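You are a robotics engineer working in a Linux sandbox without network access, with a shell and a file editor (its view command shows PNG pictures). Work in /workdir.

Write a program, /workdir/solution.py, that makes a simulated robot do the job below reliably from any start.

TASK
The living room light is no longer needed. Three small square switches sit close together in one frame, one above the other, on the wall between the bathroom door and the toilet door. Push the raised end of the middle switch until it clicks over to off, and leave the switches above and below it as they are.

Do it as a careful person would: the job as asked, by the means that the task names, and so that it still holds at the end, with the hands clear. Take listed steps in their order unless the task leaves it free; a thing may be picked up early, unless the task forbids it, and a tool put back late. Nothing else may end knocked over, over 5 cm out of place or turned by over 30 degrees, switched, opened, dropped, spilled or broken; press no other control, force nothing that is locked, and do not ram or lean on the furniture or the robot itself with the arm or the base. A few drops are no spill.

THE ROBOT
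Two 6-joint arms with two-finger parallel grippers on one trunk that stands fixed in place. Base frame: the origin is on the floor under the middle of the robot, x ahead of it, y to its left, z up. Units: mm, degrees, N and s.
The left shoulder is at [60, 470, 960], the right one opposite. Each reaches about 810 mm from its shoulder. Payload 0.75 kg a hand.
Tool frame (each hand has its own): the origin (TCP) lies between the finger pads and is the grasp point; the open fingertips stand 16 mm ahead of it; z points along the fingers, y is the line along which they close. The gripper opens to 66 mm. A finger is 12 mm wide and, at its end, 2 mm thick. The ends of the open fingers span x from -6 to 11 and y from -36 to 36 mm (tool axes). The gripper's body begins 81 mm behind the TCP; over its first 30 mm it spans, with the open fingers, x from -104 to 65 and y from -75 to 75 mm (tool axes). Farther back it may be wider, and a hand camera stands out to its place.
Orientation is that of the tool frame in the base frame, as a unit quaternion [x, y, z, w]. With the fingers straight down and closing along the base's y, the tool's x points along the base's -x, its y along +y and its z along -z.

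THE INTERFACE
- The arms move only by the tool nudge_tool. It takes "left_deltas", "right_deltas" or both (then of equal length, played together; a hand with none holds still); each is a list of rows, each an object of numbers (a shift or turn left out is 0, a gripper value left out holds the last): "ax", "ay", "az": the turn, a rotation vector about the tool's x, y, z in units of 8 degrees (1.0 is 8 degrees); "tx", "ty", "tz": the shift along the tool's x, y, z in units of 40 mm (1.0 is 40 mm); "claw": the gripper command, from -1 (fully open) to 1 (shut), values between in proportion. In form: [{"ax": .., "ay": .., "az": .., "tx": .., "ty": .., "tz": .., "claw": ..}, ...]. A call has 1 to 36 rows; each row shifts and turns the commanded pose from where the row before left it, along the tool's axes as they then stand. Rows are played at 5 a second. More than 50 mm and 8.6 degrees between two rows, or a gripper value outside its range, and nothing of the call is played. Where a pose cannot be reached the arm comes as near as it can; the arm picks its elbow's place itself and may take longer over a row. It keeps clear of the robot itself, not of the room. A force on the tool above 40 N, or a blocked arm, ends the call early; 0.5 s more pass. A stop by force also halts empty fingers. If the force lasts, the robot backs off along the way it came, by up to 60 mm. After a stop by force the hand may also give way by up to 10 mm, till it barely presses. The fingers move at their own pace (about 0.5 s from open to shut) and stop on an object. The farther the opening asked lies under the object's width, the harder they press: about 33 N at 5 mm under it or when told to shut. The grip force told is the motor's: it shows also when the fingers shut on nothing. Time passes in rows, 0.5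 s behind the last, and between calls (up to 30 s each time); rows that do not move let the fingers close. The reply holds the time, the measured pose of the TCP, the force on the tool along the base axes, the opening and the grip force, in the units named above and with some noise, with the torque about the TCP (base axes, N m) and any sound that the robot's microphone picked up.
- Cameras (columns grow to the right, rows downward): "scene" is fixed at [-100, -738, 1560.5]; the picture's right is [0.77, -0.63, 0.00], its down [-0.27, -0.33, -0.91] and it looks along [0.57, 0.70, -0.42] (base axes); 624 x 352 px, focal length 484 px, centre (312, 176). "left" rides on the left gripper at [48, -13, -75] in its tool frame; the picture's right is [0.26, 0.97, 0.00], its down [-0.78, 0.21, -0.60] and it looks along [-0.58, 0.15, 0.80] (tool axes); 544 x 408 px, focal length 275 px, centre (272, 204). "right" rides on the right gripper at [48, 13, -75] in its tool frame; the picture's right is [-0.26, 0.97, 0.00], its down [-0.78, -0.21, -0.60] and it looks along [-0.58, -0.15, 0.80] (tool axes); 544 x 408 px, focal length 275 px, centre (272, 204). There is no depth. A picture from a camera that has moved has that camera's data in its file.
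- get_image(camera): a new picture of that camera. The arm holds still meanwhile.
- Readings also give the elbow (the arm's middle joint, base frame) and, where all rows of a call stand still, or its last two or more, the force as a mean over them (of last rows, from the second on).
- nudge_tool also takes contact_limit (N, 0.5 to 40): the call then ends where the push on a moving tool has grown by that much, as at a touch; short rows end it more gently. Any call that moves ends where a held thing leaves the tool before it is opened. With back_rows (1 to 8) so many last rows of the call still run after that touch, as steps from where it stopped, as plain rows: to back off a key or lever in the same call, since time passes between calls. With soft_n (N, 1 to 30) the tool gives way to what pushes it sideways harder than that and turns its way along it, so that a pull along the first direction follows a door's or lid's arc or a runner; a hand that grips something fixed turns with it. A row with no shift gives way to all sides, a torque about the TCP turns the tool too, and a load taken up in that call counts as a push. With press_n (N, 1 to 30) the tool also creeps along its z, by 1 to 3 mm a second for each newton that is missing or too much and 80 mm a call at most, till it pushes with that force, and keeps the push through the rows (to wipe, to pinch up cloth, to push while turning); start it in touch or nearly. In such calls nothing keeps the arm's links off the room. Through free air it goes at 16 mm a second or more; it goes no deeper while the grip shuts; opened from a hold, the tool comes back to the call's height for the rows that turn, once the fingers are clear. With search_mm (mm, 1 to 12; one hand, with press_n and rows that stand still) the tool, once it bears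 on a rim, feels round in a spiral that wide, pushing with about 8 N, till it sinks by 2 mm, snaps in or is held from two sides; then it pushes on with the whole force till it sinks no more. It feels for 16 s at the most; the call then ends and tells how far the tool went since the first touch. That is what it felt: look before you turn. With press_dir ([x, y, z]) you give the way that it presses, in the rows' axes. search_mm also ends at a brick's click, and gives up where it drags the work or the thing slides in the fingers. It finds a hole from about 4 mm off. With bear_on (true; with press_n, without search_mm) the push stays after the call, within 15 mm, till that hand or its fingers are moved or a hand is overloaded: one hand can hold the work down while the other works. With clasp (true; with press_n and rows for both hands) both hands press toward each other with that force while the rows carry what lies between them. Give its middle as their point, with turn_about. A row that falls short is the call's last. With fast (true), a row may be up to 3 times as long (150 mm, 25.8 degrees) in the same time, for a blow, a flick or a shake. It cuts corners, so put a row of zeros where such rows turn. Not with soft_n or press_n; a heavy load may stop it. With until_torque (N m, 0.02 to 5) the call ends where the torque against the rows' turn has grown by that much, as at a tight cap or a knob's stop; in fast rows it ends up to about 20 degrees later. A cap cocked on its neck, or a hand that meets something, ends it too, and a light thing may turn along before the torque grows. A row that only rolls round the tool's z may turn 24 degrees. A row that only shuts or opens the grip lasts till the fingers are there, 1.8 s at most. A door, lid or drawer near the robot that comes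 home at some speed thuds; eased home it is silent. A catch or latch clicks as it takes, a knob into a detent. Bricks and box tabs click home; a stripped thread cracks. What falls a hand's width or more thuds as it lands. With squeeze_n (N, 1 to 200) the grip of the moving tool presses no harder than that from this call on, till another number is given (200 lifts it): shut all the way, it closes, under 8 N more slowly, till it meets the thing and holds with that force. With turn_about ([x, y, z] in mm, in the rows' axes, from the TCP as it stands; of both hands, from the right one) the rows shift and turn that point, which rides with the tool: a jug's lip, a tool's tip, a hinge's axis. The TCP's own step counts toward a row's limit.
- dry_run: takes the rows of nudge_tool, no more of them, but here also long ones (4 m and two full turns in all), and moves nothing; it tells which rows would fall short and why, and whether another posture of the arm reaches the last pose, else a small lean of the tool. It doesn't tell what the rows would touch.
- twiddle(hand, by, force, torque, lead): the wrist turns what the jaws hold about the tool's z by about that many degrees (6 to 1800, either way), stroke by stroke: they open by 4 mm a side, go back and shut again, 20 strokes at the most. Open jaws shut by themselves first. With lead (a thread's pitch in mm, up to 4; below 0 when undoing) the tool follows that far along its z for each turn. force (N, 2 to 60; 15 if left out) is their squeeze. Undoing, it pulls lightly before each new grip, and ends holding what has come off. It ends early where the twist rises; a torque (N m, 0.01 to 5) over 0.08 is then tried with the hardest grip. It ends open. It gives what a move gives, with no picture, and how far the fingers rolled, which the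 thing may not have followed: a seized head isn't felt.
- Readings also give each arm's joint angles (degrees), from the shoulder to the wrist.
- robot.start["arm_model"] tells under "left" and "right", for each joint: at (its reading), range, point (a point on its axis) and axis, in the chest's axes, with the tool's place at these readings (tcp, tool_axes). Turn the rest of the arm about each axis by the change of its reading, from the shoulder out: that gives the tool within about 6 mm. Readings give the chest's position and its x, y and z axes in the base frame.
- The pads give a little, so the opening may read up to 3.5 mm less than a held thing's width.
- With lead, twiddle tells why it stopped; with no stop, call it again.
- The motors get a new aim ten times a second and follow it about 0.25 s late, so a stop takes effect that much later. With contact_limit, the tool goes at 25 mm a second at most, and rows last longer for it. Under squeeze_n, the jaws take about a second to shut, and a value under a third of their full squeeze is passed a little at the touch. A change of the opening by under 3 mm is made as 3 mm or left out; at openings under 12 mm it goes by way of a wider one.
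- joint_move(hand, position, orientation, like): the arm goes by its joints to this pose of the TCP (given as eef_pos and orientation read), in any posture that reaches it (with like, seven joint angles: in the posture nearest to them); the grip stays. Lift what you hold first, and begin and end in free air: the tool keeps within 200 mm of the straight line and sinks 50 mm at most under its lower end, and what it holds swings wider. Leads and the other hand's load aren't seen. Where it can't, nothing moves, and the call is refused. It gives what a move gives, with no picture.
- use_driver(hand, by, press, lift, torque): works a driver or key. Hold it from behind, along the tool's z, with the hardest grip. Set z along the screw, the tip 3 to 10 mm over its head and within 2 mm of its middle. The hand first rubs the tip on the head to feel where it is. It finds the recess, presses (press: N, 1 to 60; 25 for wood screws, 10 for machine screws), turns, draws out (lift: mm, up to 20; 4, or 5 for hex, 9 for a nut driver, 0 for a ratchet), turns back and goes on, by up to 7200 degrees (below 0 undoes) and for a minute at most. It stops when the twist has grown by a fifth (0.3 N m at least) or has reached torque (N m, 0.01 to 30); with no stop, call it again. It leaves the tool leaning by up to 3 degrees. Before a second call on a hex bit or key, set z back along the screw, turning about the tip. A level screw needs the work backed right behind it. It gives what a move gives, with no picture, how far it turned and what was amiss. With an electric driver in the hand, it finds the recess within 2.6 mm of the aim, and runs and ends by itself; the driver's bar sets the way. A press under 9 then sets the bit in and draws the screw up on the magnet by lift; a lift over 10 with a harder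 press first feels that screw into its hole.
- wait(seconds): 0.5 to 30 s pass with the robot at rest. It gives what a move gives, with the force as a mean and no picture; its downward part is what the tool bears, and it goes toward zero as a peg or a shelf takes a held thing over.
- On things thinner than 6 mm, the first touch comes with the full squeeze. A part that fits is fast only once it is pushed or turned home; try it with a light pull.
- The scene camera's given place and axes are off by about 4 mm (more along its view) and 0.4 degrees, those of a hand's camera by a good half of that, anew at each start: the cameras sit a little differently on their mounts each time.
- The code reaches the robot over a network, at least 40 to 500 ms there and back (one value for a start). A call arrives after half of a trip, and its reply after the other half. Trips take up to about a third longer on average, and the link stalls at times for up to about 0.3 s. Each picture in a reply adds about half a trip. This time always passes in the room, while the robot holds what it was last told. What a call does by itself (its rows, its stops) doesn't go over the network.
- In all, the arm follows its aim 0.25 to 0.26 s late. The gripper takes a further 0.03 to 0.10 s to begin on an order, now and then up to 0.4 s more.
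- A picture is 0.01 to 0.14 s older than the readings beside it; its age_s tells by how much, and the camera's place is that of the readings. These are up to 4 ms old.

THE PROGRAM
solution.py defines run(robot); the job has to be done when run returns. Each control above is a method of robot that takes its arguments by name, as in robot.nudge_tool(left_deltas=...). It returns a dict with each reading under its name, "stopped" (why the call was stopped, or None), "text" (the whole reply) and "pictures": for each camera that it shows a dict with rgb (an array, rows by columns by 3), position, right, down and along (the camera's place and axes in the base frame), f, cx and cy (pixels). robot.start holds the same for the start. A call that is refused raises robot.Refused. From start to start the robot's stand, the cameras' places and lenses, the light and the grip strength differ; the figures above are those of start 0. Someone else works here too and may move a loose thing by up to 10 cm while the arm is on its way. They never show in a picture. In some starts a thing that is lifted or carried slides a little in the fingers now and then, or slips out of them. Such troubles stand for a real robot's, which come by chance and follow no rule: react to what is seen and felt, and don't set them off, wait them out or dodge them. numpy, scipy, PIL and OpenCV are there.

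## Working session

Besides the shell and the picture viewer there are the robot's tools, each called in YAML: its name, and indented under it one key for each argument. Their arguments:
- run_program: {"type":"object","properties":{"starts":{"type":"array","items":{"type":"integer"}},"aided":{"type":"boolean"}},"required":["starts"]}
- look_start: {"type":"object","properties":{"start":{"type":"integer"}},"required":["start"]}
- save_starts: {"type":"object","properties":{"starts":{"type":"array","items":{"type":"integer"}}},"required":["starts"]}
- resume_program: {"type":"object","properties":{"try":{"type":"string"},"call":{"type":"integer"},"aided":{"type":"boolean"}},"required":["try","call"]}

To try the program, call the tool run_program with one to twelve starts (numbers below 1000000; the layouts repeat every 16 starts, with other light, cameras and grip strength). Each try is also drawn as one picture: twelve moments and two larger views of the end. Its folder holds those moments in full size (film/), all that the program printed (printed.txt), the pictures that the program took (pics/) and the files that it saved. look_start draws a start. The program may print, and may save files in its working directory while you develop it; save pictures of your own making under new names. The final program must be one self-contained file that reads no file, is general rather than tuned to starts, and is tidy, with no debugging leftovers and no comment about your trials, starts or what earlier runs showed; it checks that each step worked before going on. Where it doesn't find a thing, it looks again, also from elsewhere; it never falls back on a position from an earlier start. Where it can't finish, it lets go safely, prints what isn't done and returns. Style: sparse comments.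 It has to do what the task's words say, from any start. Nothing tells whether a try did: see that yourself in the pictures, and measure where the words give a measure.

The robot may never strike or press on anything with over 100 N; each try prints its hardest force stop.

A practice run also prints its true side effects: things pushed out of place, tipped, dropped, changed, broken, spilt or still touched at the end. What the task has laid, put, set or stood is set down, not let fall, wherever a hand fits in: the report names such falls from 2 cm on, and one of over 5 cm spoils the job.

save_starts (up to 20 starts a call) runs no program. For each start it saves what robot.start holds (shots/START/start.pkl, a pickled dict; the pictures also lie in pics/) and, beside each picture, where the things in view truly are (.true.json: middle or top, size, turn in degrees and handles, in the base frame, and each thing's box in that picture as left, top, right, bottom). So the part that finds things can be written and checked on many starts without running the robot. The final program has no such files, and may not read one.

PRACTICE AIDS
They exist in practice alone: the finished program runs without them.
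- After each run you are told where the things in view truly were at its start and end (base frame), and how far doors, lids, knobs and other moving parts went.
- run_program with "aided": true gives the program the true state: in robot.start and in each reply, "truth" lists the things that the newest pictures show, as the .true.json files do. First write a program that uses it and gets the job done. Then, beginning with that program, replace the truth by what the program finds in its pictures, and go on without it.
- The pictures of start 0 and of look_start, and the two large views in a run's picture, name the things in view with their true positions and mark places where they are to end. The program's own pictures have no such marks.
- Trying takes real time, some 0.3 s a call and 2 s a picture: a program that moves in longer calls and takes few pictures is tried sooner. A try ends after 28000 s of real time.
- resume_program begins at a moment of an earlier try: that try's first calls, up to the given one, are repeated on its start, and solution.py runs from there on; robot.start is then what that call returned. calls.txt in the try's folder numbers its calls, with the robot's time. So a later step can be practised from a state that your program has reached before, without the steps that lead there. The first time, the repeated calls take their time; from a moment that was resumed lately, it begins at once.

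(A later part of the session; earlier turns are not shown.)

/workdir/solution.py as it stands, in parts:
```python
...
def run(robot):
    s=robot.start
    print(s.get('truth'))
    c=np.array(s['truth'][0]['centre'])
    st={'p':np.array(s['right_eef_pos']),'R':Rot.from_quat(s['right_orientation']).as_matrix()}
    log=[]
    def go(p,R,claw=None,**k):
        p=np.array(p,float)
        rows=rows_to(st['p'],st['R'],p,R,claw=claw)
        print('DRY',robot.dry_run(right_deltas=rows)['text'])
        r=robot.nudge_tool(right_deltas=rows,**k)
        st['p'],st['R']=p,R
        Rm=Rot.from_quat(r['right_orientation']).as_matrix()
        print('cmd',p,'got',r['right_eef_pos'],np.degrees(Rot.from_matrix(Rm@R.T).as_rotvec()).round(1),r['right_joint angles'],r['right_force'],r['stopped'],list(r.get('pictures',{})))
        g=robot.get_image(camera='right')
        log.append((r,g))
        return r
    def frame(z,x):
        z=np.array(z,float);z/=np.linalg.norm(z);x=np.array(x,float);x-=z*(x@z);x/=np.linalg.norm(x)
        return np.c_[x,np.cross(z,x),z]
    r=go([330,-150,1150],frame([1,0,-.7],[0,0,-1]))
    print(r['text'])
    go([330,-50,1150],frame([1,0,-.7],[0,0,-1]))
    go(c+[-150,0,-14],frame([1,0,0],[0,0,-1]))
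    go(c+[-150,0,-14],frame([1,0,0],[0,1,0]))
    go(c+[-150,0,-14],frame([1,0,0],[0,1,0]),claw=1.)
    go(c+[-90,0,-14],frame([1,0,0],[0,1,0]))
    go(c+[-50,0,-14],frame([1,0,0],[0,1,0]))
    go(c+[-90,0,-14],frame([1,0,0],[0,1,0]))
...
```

```bash
cd /workdir; head -60 runs/002_start0/printed.txt; ls runs/002_start0 runs/002_start0/pics; cat runs/002_start0/calls.txt | head -20
cat > dev/mont.py <<'E'
import sys,glob
from PIL import Image, ImageDraw
def mont(files,out,cols=3,sc=1):
    ims=[Image.open(f).convert('RGB') for f in files]
    w=int(max(i.size[0] for i in ims)*sc);h=int(max(i.size[1] for i in ims)*sc)
    W=Image.new('RGB',(w*cols,h*((len(ims)+cols-1)//cols)))
    for k,(i,f) in enumerate(zip(ims,files)):
        i=i.resize((int(i.size[0]*sc),int(i.size[1]*sc)));ImageDraw.Draw(i).text((3,3),f[-30:],fill='yellow')
        W.paste(i,((k%cols)*w,(k//cols)*h))
    W.save(out)
if __name__=='__main__': mont(sys.argv[3:],sys.argv[1],int(sys.argv[2]))
E
python dev/mont.py /tmp/m.png 3 $(ls runs/002_start0/pics/*_right.png | tail -13)
```

```text
[{'name': 'living room light switch', 'centre': [614.0, -45.0, 1142.0], 'handles': [[612.0, -45.0, 1158.0]], 'moves': 'turns', 'axis': [0.0, 1.0, 0.0], 'pivot': [614.0, -45.0, 1142.0], 'now': 4.5, 'shut_open': [-4.0, 4.0]}]
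DRY every row is in reach
cmd [ 330. -150. 1150.] got [328.2, -152.7, 1146.7] [-0.8  0.2 -0.3] [71.8, -4.4, 0.0, 94.8, -53.6, 75.6, 79.1] [-4.1, -13.4, -6.8] None []
time_s: 2.8
left_eef_pos: [300.5, 470.0, 1157.8]
left_orientation: [-0.001, 1.0, 0.001, -0.004]
left_force: [-1.1, -0.1, -0.6]
left_torque: [-0.06, 0.11, -0.04]
left_opening: 65.9
left_grip_force: 0.1
left_joint angles: [0.1, -19.2, 0.0, 90.8, -0.1, 108.9, 0.1]
left_elbow: [18.0, 470.0, 1263.1]
right_eef_pos: [328.2, -152.7, 1146.7]
right_orientation: [-0.001, 0.888, -0.007, 0.46]
right_force: [-4.1, -13.4, -6.8]
right_torque: [-0.22, 0.19, -0.24]
right_opening: 65.9
right_grip_force: 0.0
right_joint angles: [71.8, -4.4, 0.0, 94.8, -53.6, 75.6, 79.1]
right_elbow: [70.9, -435.9, 1264.0]
right joints allow a turn about the tool's z of: [90.0, -250.0]
chest position: [-0.0, 0.0, 960.1]
chest axes: [[1.0, 0.0, 0.0], [0.0, 1.0, 0.0], [0.0, 0.0, 1.0]]
DRY every row is in reach
cmd [ 330.  -50. 1150.] got [328.7, -49.9, 1145.7] [-0.6 -0.4 -0.1] [76.1, 15.1, 0.0, 70.1, -54.0, 81.8, 77.6] [-3.2, -18.4, -8.8] None []
DRY every row is in reach
cmd [ 464.  -45. 1128.] got [463.6, -45.6, 1127.3] [-0.6 -0.  -0.2] [64.4, 25.3, 0.0, 79.9, -97.1, 65.5, 106.1] [-2.8, -2.5, 2.5] None []
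DRY right hand would fall short: row 11, 12, 13 (row 11: joint 6 at its end (1 is at the shoulder); short by 1.0 mm and 7.0 degrees; another posture of the arm reaches the last pose)
cmd [ 464.  -45. 1128.] got [464.1, -44.6, 1125.2] [-21.5  -0.1  -0.1] [64.4, 25.5, 0.0, 79.9, -97.2, 65.4, 175.5] [-7.0, -15.5, -1.6] None []
DRY every row is in reach
cmd [ 464.  -45. 1128.] got [464.2, -44.5, 1125.4] [-21.3   0.1  -0.1] [64.4, 25.6, 0.0, 79.7, -97.0, 65.4, 175.4] [-6.5, -16.0, -1.3] None []
DRY every row is in reach
cmd [ 524.  -45. 1128.] got [521.5, -44.4, 1126.7] [-21.2   0.2  -0.2] [58.4, 31.2, 0.0, 70.1, -96.6, 59.3, 171.8] [-12.3, -18.0, -3.0] None []
DRY every row is in reach
cmd [ 564.  -45. 1128.] got [562.7, -44.2, 1125.6] [-21.2   0.3  -0.2] [54.6, 36.4, 0.0, 61.2, -95.0, 55.2, 167.8] [-15.2, -18.2, -4.2] None []
DRY every row is in reach
cmd [ 524.  -45. 1128.] got [528.7, -37.7, 1104.3] [-22.8   1.4   0.2] [58.1, 33.9, 0.0, 68.9, -96.2, 58.7, 171.3] [14.1, 21.7, -1.6] None []
DRY every row is in reach
cmd [ 524.  -45. 1128.] got [527.3, -38.5, 1104.0] [-22.4   1.2   0.1] [58.2, 33.8, 0.0, 69.4, -96.6, 59.0, 82.1] [11.8, 17.9, -1.4] None []
DRY every row is in reach
cmd [ 564.  -45. 1128.] got [561.4, -44.2, 1124.9] [-21.2   0.2  -0.2] [54.7, 36.2, 0.0, 61.7, -95.4, 55.4, 78.3] [-15.0, -19.6, -2.5] None []
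DRY every row is in reach
cmd [ 524.  -45. 1128.] got [529.4, -36.4, 1103.7] [-22.8   1.3   0.2] [58.1, 34.3, 0.0, 68.4, -96.3, 58.8, 81.2] [15.0, 20.7, -0.9] None []
DRY every row is in reach
cmd [ 524.  -45. 1128.] got [527.6, -38.5, 1105.1] [-22.4   1.2   0.1] [58.2, 33.7, 0.0, 69.2, -96.5, 59.0, -8.1] [7.1, 10.2, -2.7] None []
DRY every row is in reach
cmd [ 564.  -45. 1128.] got [562.3, -44.7, 1126.8] [-21.5   0.1  -0.3] [54.7, 36.2, 0.0, 61.4, -95.2, 55.4, -12.2] [-14.7, -20.3, -3.8] None []
taken
runs/002_start0:
calls.txt
film
film.png
log.pkl
pics
printed.txt
solution.py

runs/002_start0/pics:
000_left.json
000_left.png
000_right.json
000_right.png
000_scene.json
000_scene.png
003_right.json
003_right.png
006_right.json
006_right.png
010_right.json
010_right.png
014_right.json
014_right.png
017_right.json
017_right.png
020_right.json
020_right.png
023_right.json
023_right.png
027_right.json
027_right.png
030_right.json
030_right.png
034_right.json
034_right.png
037_right.json
037_right.png
041_right.json
041_right.png
044_right.json
044_right.png
1 0.1 s dry_run
2 2.8 s nudge_tool
3 3.0 s get_image
4 3.3 s dry_run
5 4.6 s nudge_tool
6 4.8 s get_image
7 5.0 s dry_run
8 6.9 s nudge_tool
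9 7.1 s get_image
10 7.3 s dry_run
11 10.2 s nudge_tool
12 10.4 s get_image
13 10.7 s dry_run
14 11.9 s nudge_tool
15 12.1 s get_image
16 12.4 s dry_run
17 13.5 s nudge_tool
18 13.7 s get_image
19 13.9 s dry_run
20 15.0 s nudge_tool
```

View /tmp/m.png

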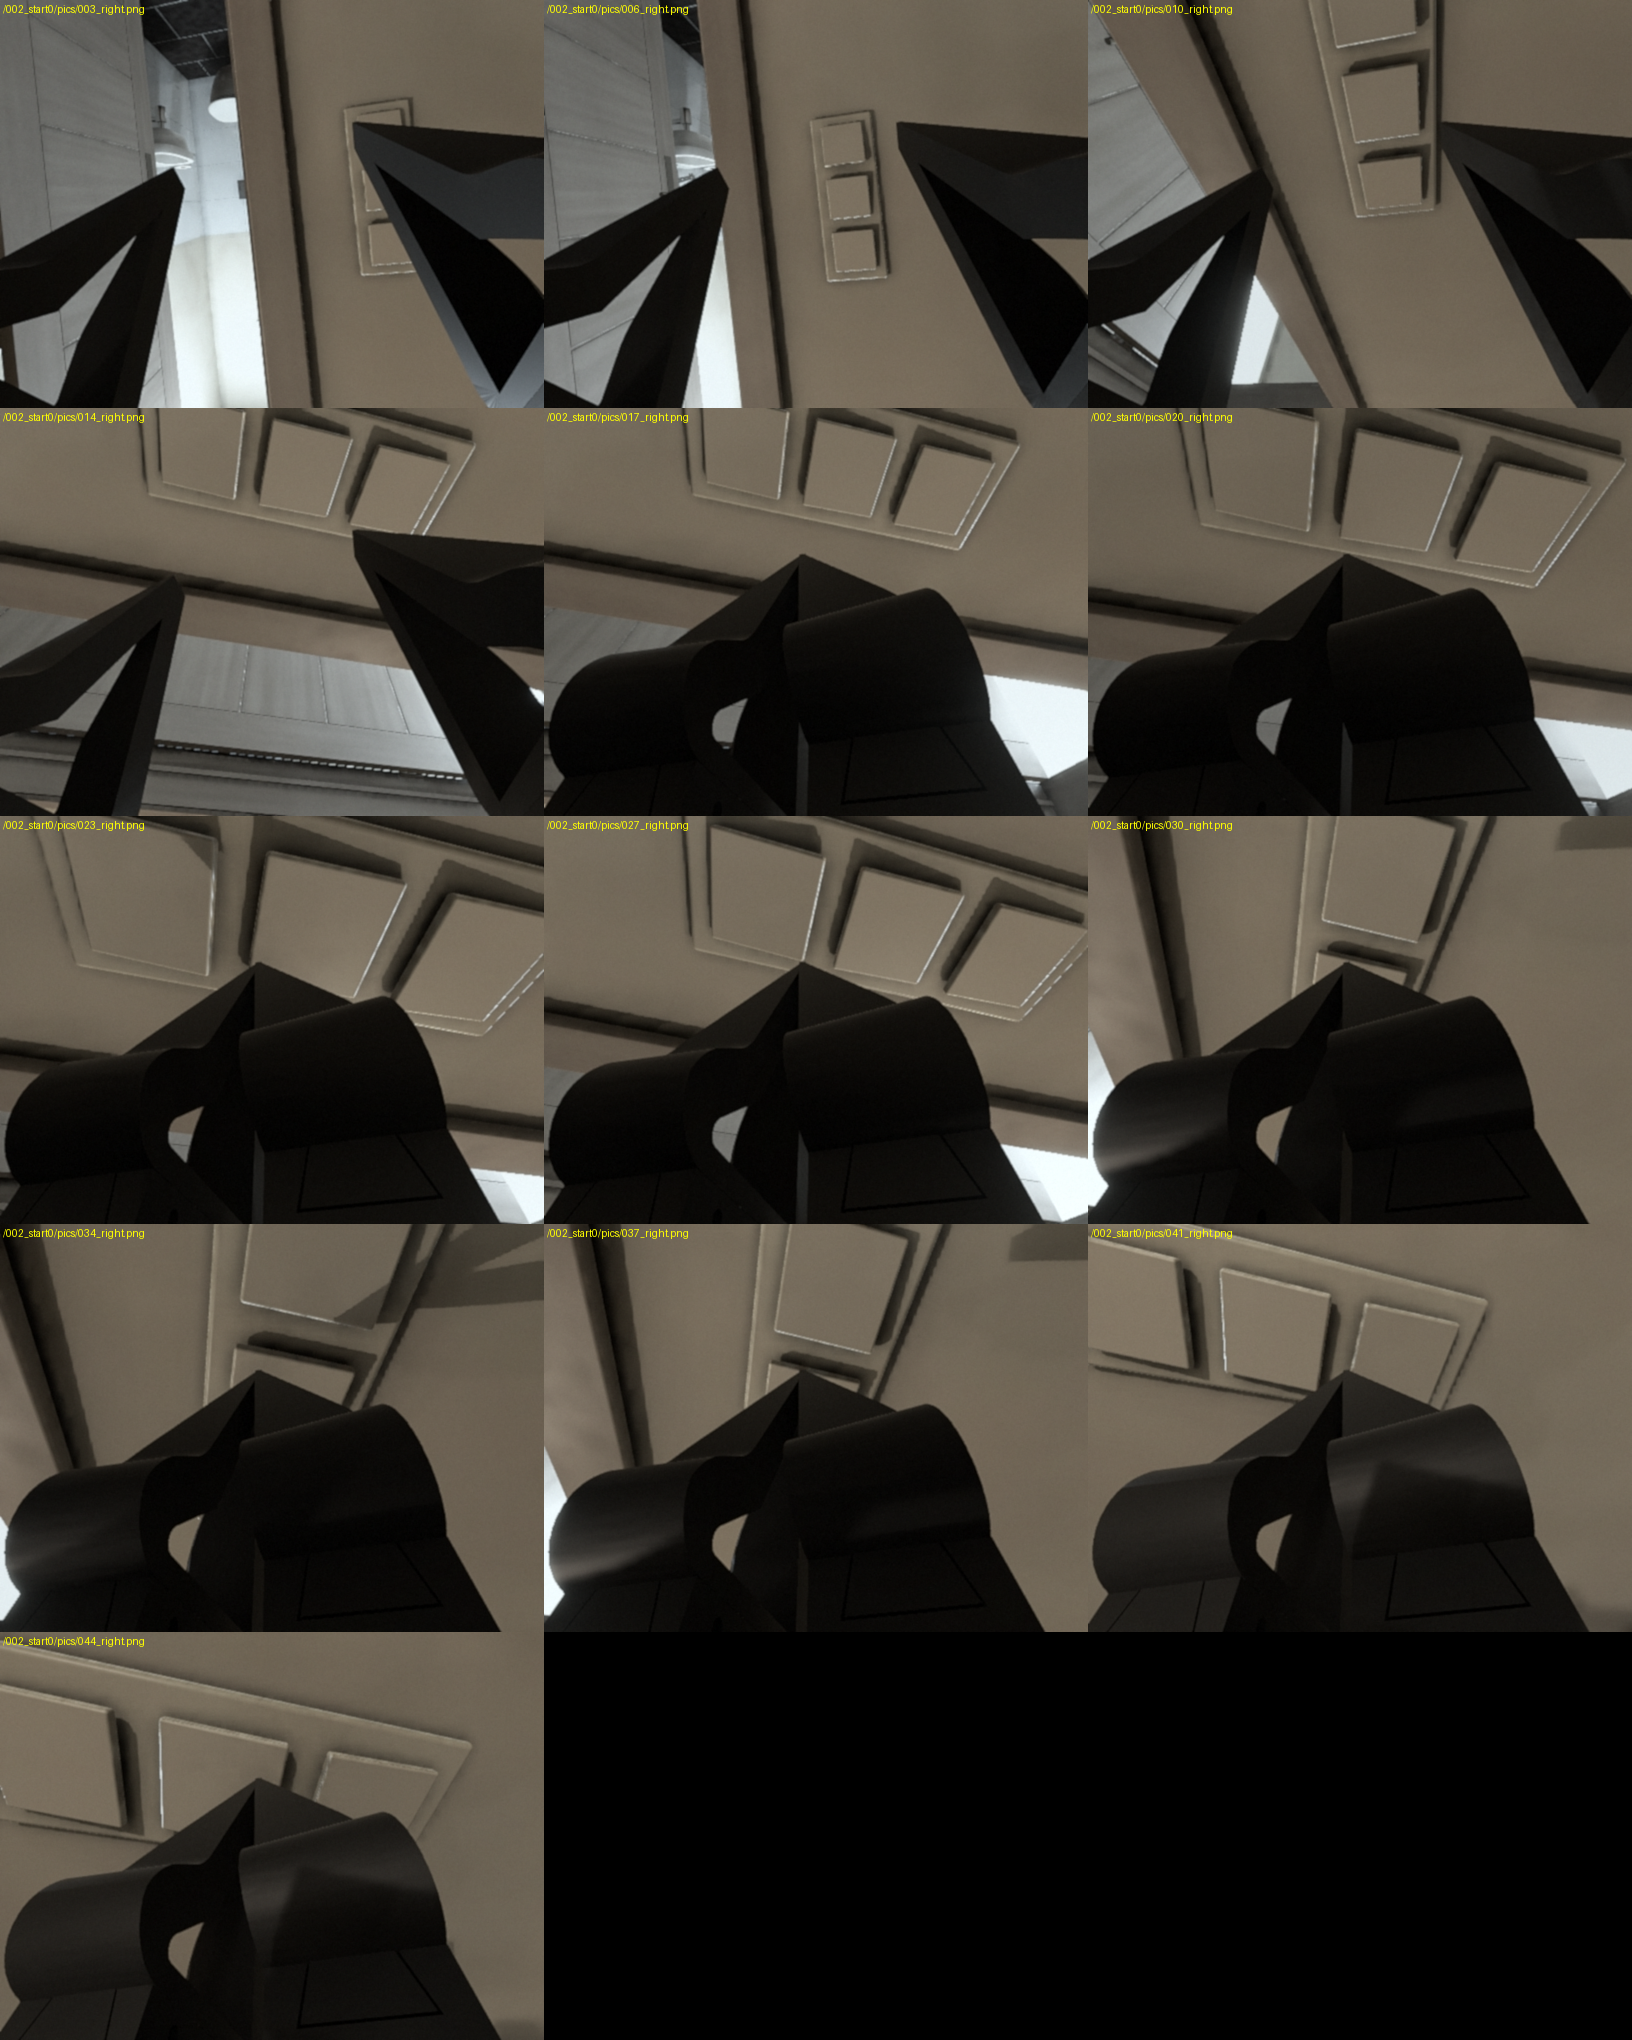

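View /workdir/runs/002_start0/film.png

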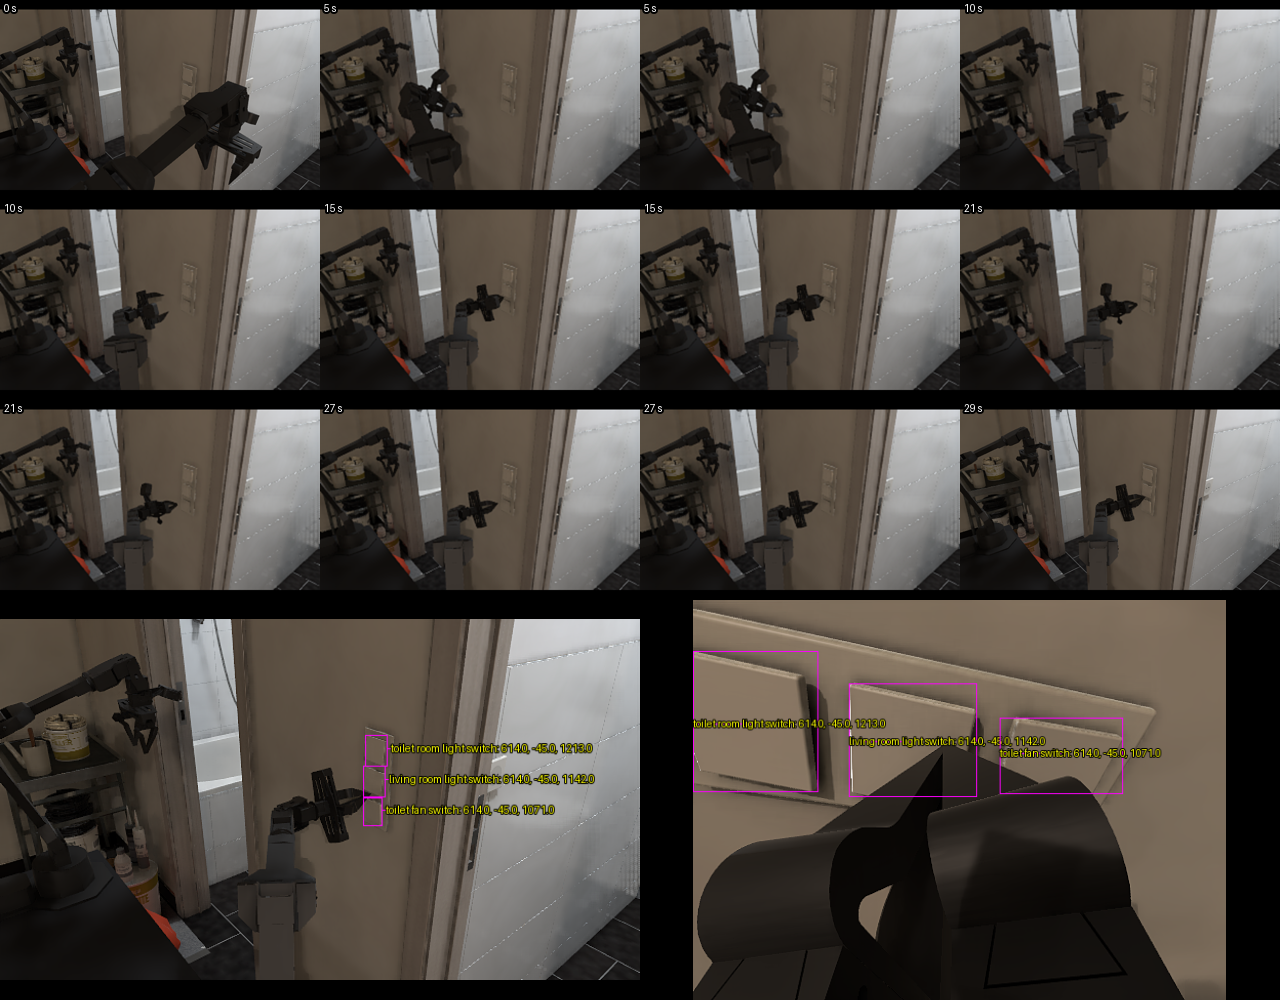

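```bash
cd /workdir; python -c "
from PIL import Image
import numpy as np
W=Image.new('RGB',(1632,1500))
y=0
for n,b in (('020',(0,0,544,200)),('041',(0,0,544,220))):
    im=Image.open(f'runs/002_start0/pics/{n}_right.png').crop(b)
    a=np.clip(np.array(im.resize((im.size[0]*3,im.size[1]*3),Image.BICUBIC))*1.5,0,255).astype('uint8')
    W.paste(Image.fromarray(a),(0,y));y+=a.shape[0]
W.crop((0,0,1632,y)).save('/tmp/z.png')
"; cat runs/002_start0/pics/020_right.json; python -c "
import pickle
l=pickle.load(open('/workdir/runs/002_start0/log.pkl','rb'))
print(l[5][1].keys(), l[5][1]['truth'], l[5][0].keys())"
```

```text
{"position": [448.1, 5.2, 1121.3], "right": [0.0039, 0.1085, 0.9941], "down": [-0.5993, -0.7956, 0.0892], "along": [0.8005, -0.5961, 0.0619], "f": 274.6, "cx": 272.0, "cy": 204.0, "age_s": 0.02}dict_keys(['stopped', 'text', 'taken', 'truth', 'pictures']) [{'name': 'living room light switch', 'centre': [614.0, -45.0, 1142.0], 'handles': [[612.0, -45.0, 1158.0]], 'moves': 'turns', 'axis': [0.0, 1.0, 0.0], 'pivot': [614.0, -45.0, 1142.0], 'now': 4.5, 'shut_open': [-4.0, 4.0]}, {'name': 'toilet fan switch', 'centre': [614.0, -45.0, 1071.0], 'handles': [[609.0, -45.0, 1087.0]], 'moves': 'turns', 'axis': [0.0, 1.0, 0.0], 'pivot': [614.0, -45.0, 1071.0], 'now': -4.5, 'shut_open': [-4.0, 4.0]}, {'name': 'toilet room light switch', 'centre': [614.0, -45.0, 1213.0], 'handles': [[612.0, -45.0, 1229.0]], 'moves': 'turns', 'axis': [0.0, 1.0, 0.0], 'pivot': [614.0, -45.0, 1213.0], 'now': 4.5, 'shut_open': [-4.0, 4.0]}] dict_keys(['stopped', 'text', 'time_s', 'left_eef_pos', 'left_orientation', 'left_force', 'left_torque', 'left_opening', 'left_grip_force', 'left_joint angles', 'left_elbow', 'right_eef_pos', 'right_orientation', 'right_force', 'right_torque', 'right_opening',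 'right_grip_force', 'right_joint angles', 'right_elbow', "right joints allow a turn about the tool's z of", 'chest position', 'chest axes', 'truth', 'pictures'])
```

View /tmp/z.png

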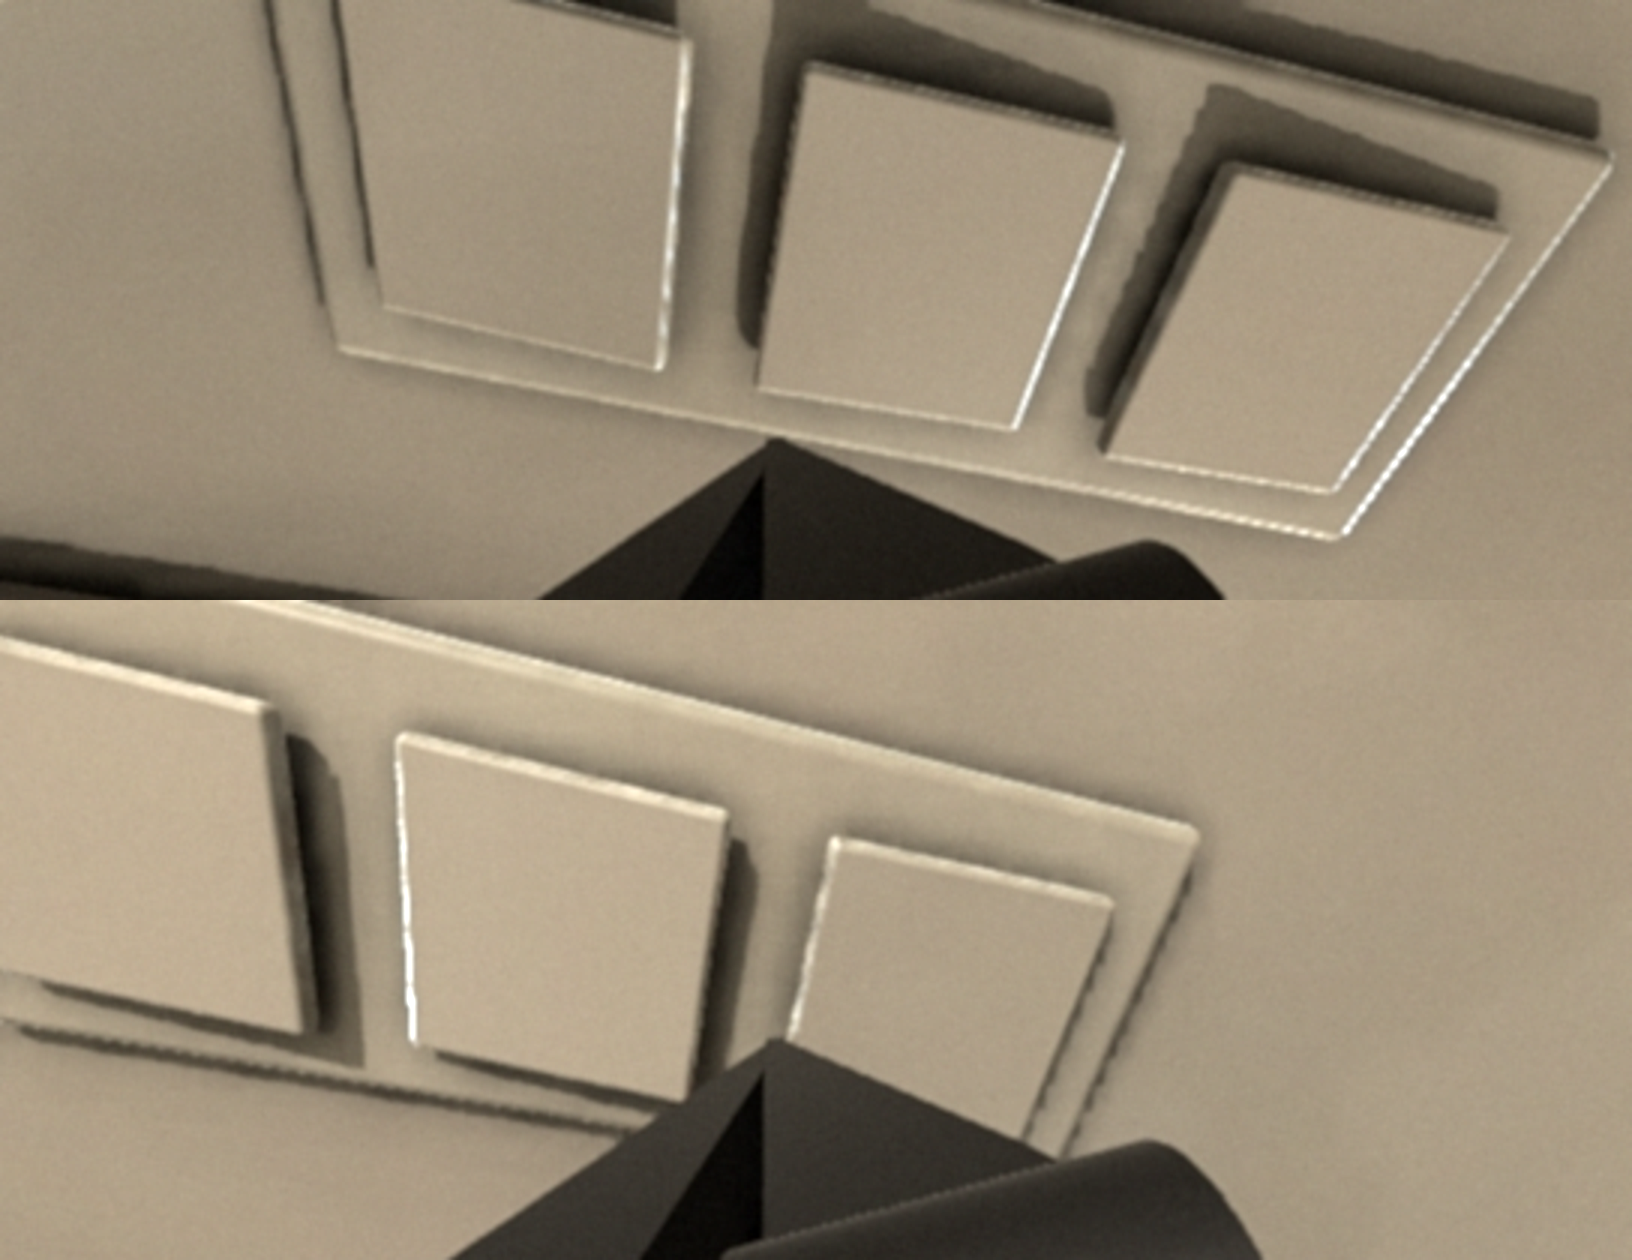

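```bash
cd /workdir; cat > dev/dims.py <<'E'
import json,numpy as np
from scipy.optimize import least_squares
from scipy.spatial.transform import Rotation as Rot
def cam(n): return json.load(open(f'runs/002_start0/pics/{n}_right.json'))
# (rocker idx or 'f', sy, sz, u, v)
A=[(-1,1,1,690,42),(-1,-1,1,665,370),(-1,-1,-1,383,305),(0,1,-1,808,65),(0,1,1,1123,145),(0,-1,1,1018,430),(0,-1,-1,757,388),(1,1,-1,1238,168),(1,1,1,1508,235),(1,-1,1,1335,492),(1,-1,-1,1103,453),('f',1,1,1612,160),('f',-1,1,1340,540),('f',-1,-1,340,350)]
B=[(1,-1,-1,262,712-600),(1,1,-1,302,1033-600),(0,-1,1,400,740-600),(0,-1,-1,724,818-600),(0,1,1,415,1045-600),(0,1,-1,688,1100-600),(-1,-1,1,835,845-600),(-1,-1,-1,1111,905-600),('f',-1,-1,1196,838-600)]
def pt(k,sy,sz,d):
    hw,hh,fw,fh,fx,t=d
    if k=='f': return np.array([fx,sy*fw,sz*fh])
    a=np.radians(t if k>=0 else -t)
    return np.array([0,0,71*k])+Rot.from_rotvec([0,a,0]).apply([-3.5,sy*hw,sz*hh])
def res(x):
    out=[]
    for i,(n,P) in enumerate((('020',A),('041',B))):
        c=cam(n);R=np.array([c['right'],c['down'],c['along']]);p=x[6+6*i:12+6*i]
        for k,sy,sz,u,v in P:
            X=Rot.from_rotvec(np.radians(p[3:])).apply(pt(k,sy,sz,x[:6]))+p[:3]
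            q=R@(X-c['position']);out+=[c['f']*q[0]/q[2]+c['cx']-u/3,c['f']*q[1]/q[2]+c['cy']-v/3]
    return np.array(out)
r=least_squares(res,[26,26,40,110,5,4.5]+[614,-45,1142,0,0,0]*2)
np.set_printoptions(precision=2,suppress=True);print(r.x.reshape(-1,6),r.fun)
E
python dev/dims.py
```

```text
[[  26.28   26.52   39.62  110.27    3.51    4.14]
 [ 606.19  -32.38 1144.63    4.98   -0.69    1.63]
 [ 605.82  -32.41 1149.13    4.93   -1.29    2.88]] [-0.09 -0.42 -0.96 -0.62  0.4   0.08  0.57  1.44  0.7  -1.04 -0.68 -0.18
  0.42 -0.35 -0.78  0.91  0.42 -0.51 -0.19  0.03  0.51  0.56 -0.2  -0.21
  0.12  0.18 -0.39  0.06  0.39  0.15  0.58  0.39 -0.59 -0.19  0.79  0.38
 -0.53 -0.32 -0.99  0.01  0.02 -0.28  0.44 -0.18 -0.26  0.01]
```

```bash
cd /workdir; python - <<'E'
s=open('solution.py').read()
i=s.index("    r=go([330,-150,1150]")
s=s[:i]+'''    def yawed(a):
        a=np.radians(a); return frame([np.cos(a),np.sin(a),0],[0,-1,0])
    go([320,-220,1150],yawed(0))
    go([320,-120,1150],yawed(0),claw=1.)
    go([320,-220,1150],yawed(20))
    R=yawed(30); go(c-R[:,2]*120,R)
    R=yawed(0)
    go(c+[-100,0,-16],R)
    go(c+[-70,0,-16],R)
    go(c+[-50,0,-16],R)
    R=yawed(30); go(c-R[:,2]*120,R)
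    pickle.dump(log,open('log.pkl','wb'))
'''
s=s.replace("        print('DRY',robot.dry_run(right_deltas=rows)['text'])\n","").replace("    print(s.get('truth'))\n","")
open('solution.py','w').write(s)
E
```

```text
(no output)
```

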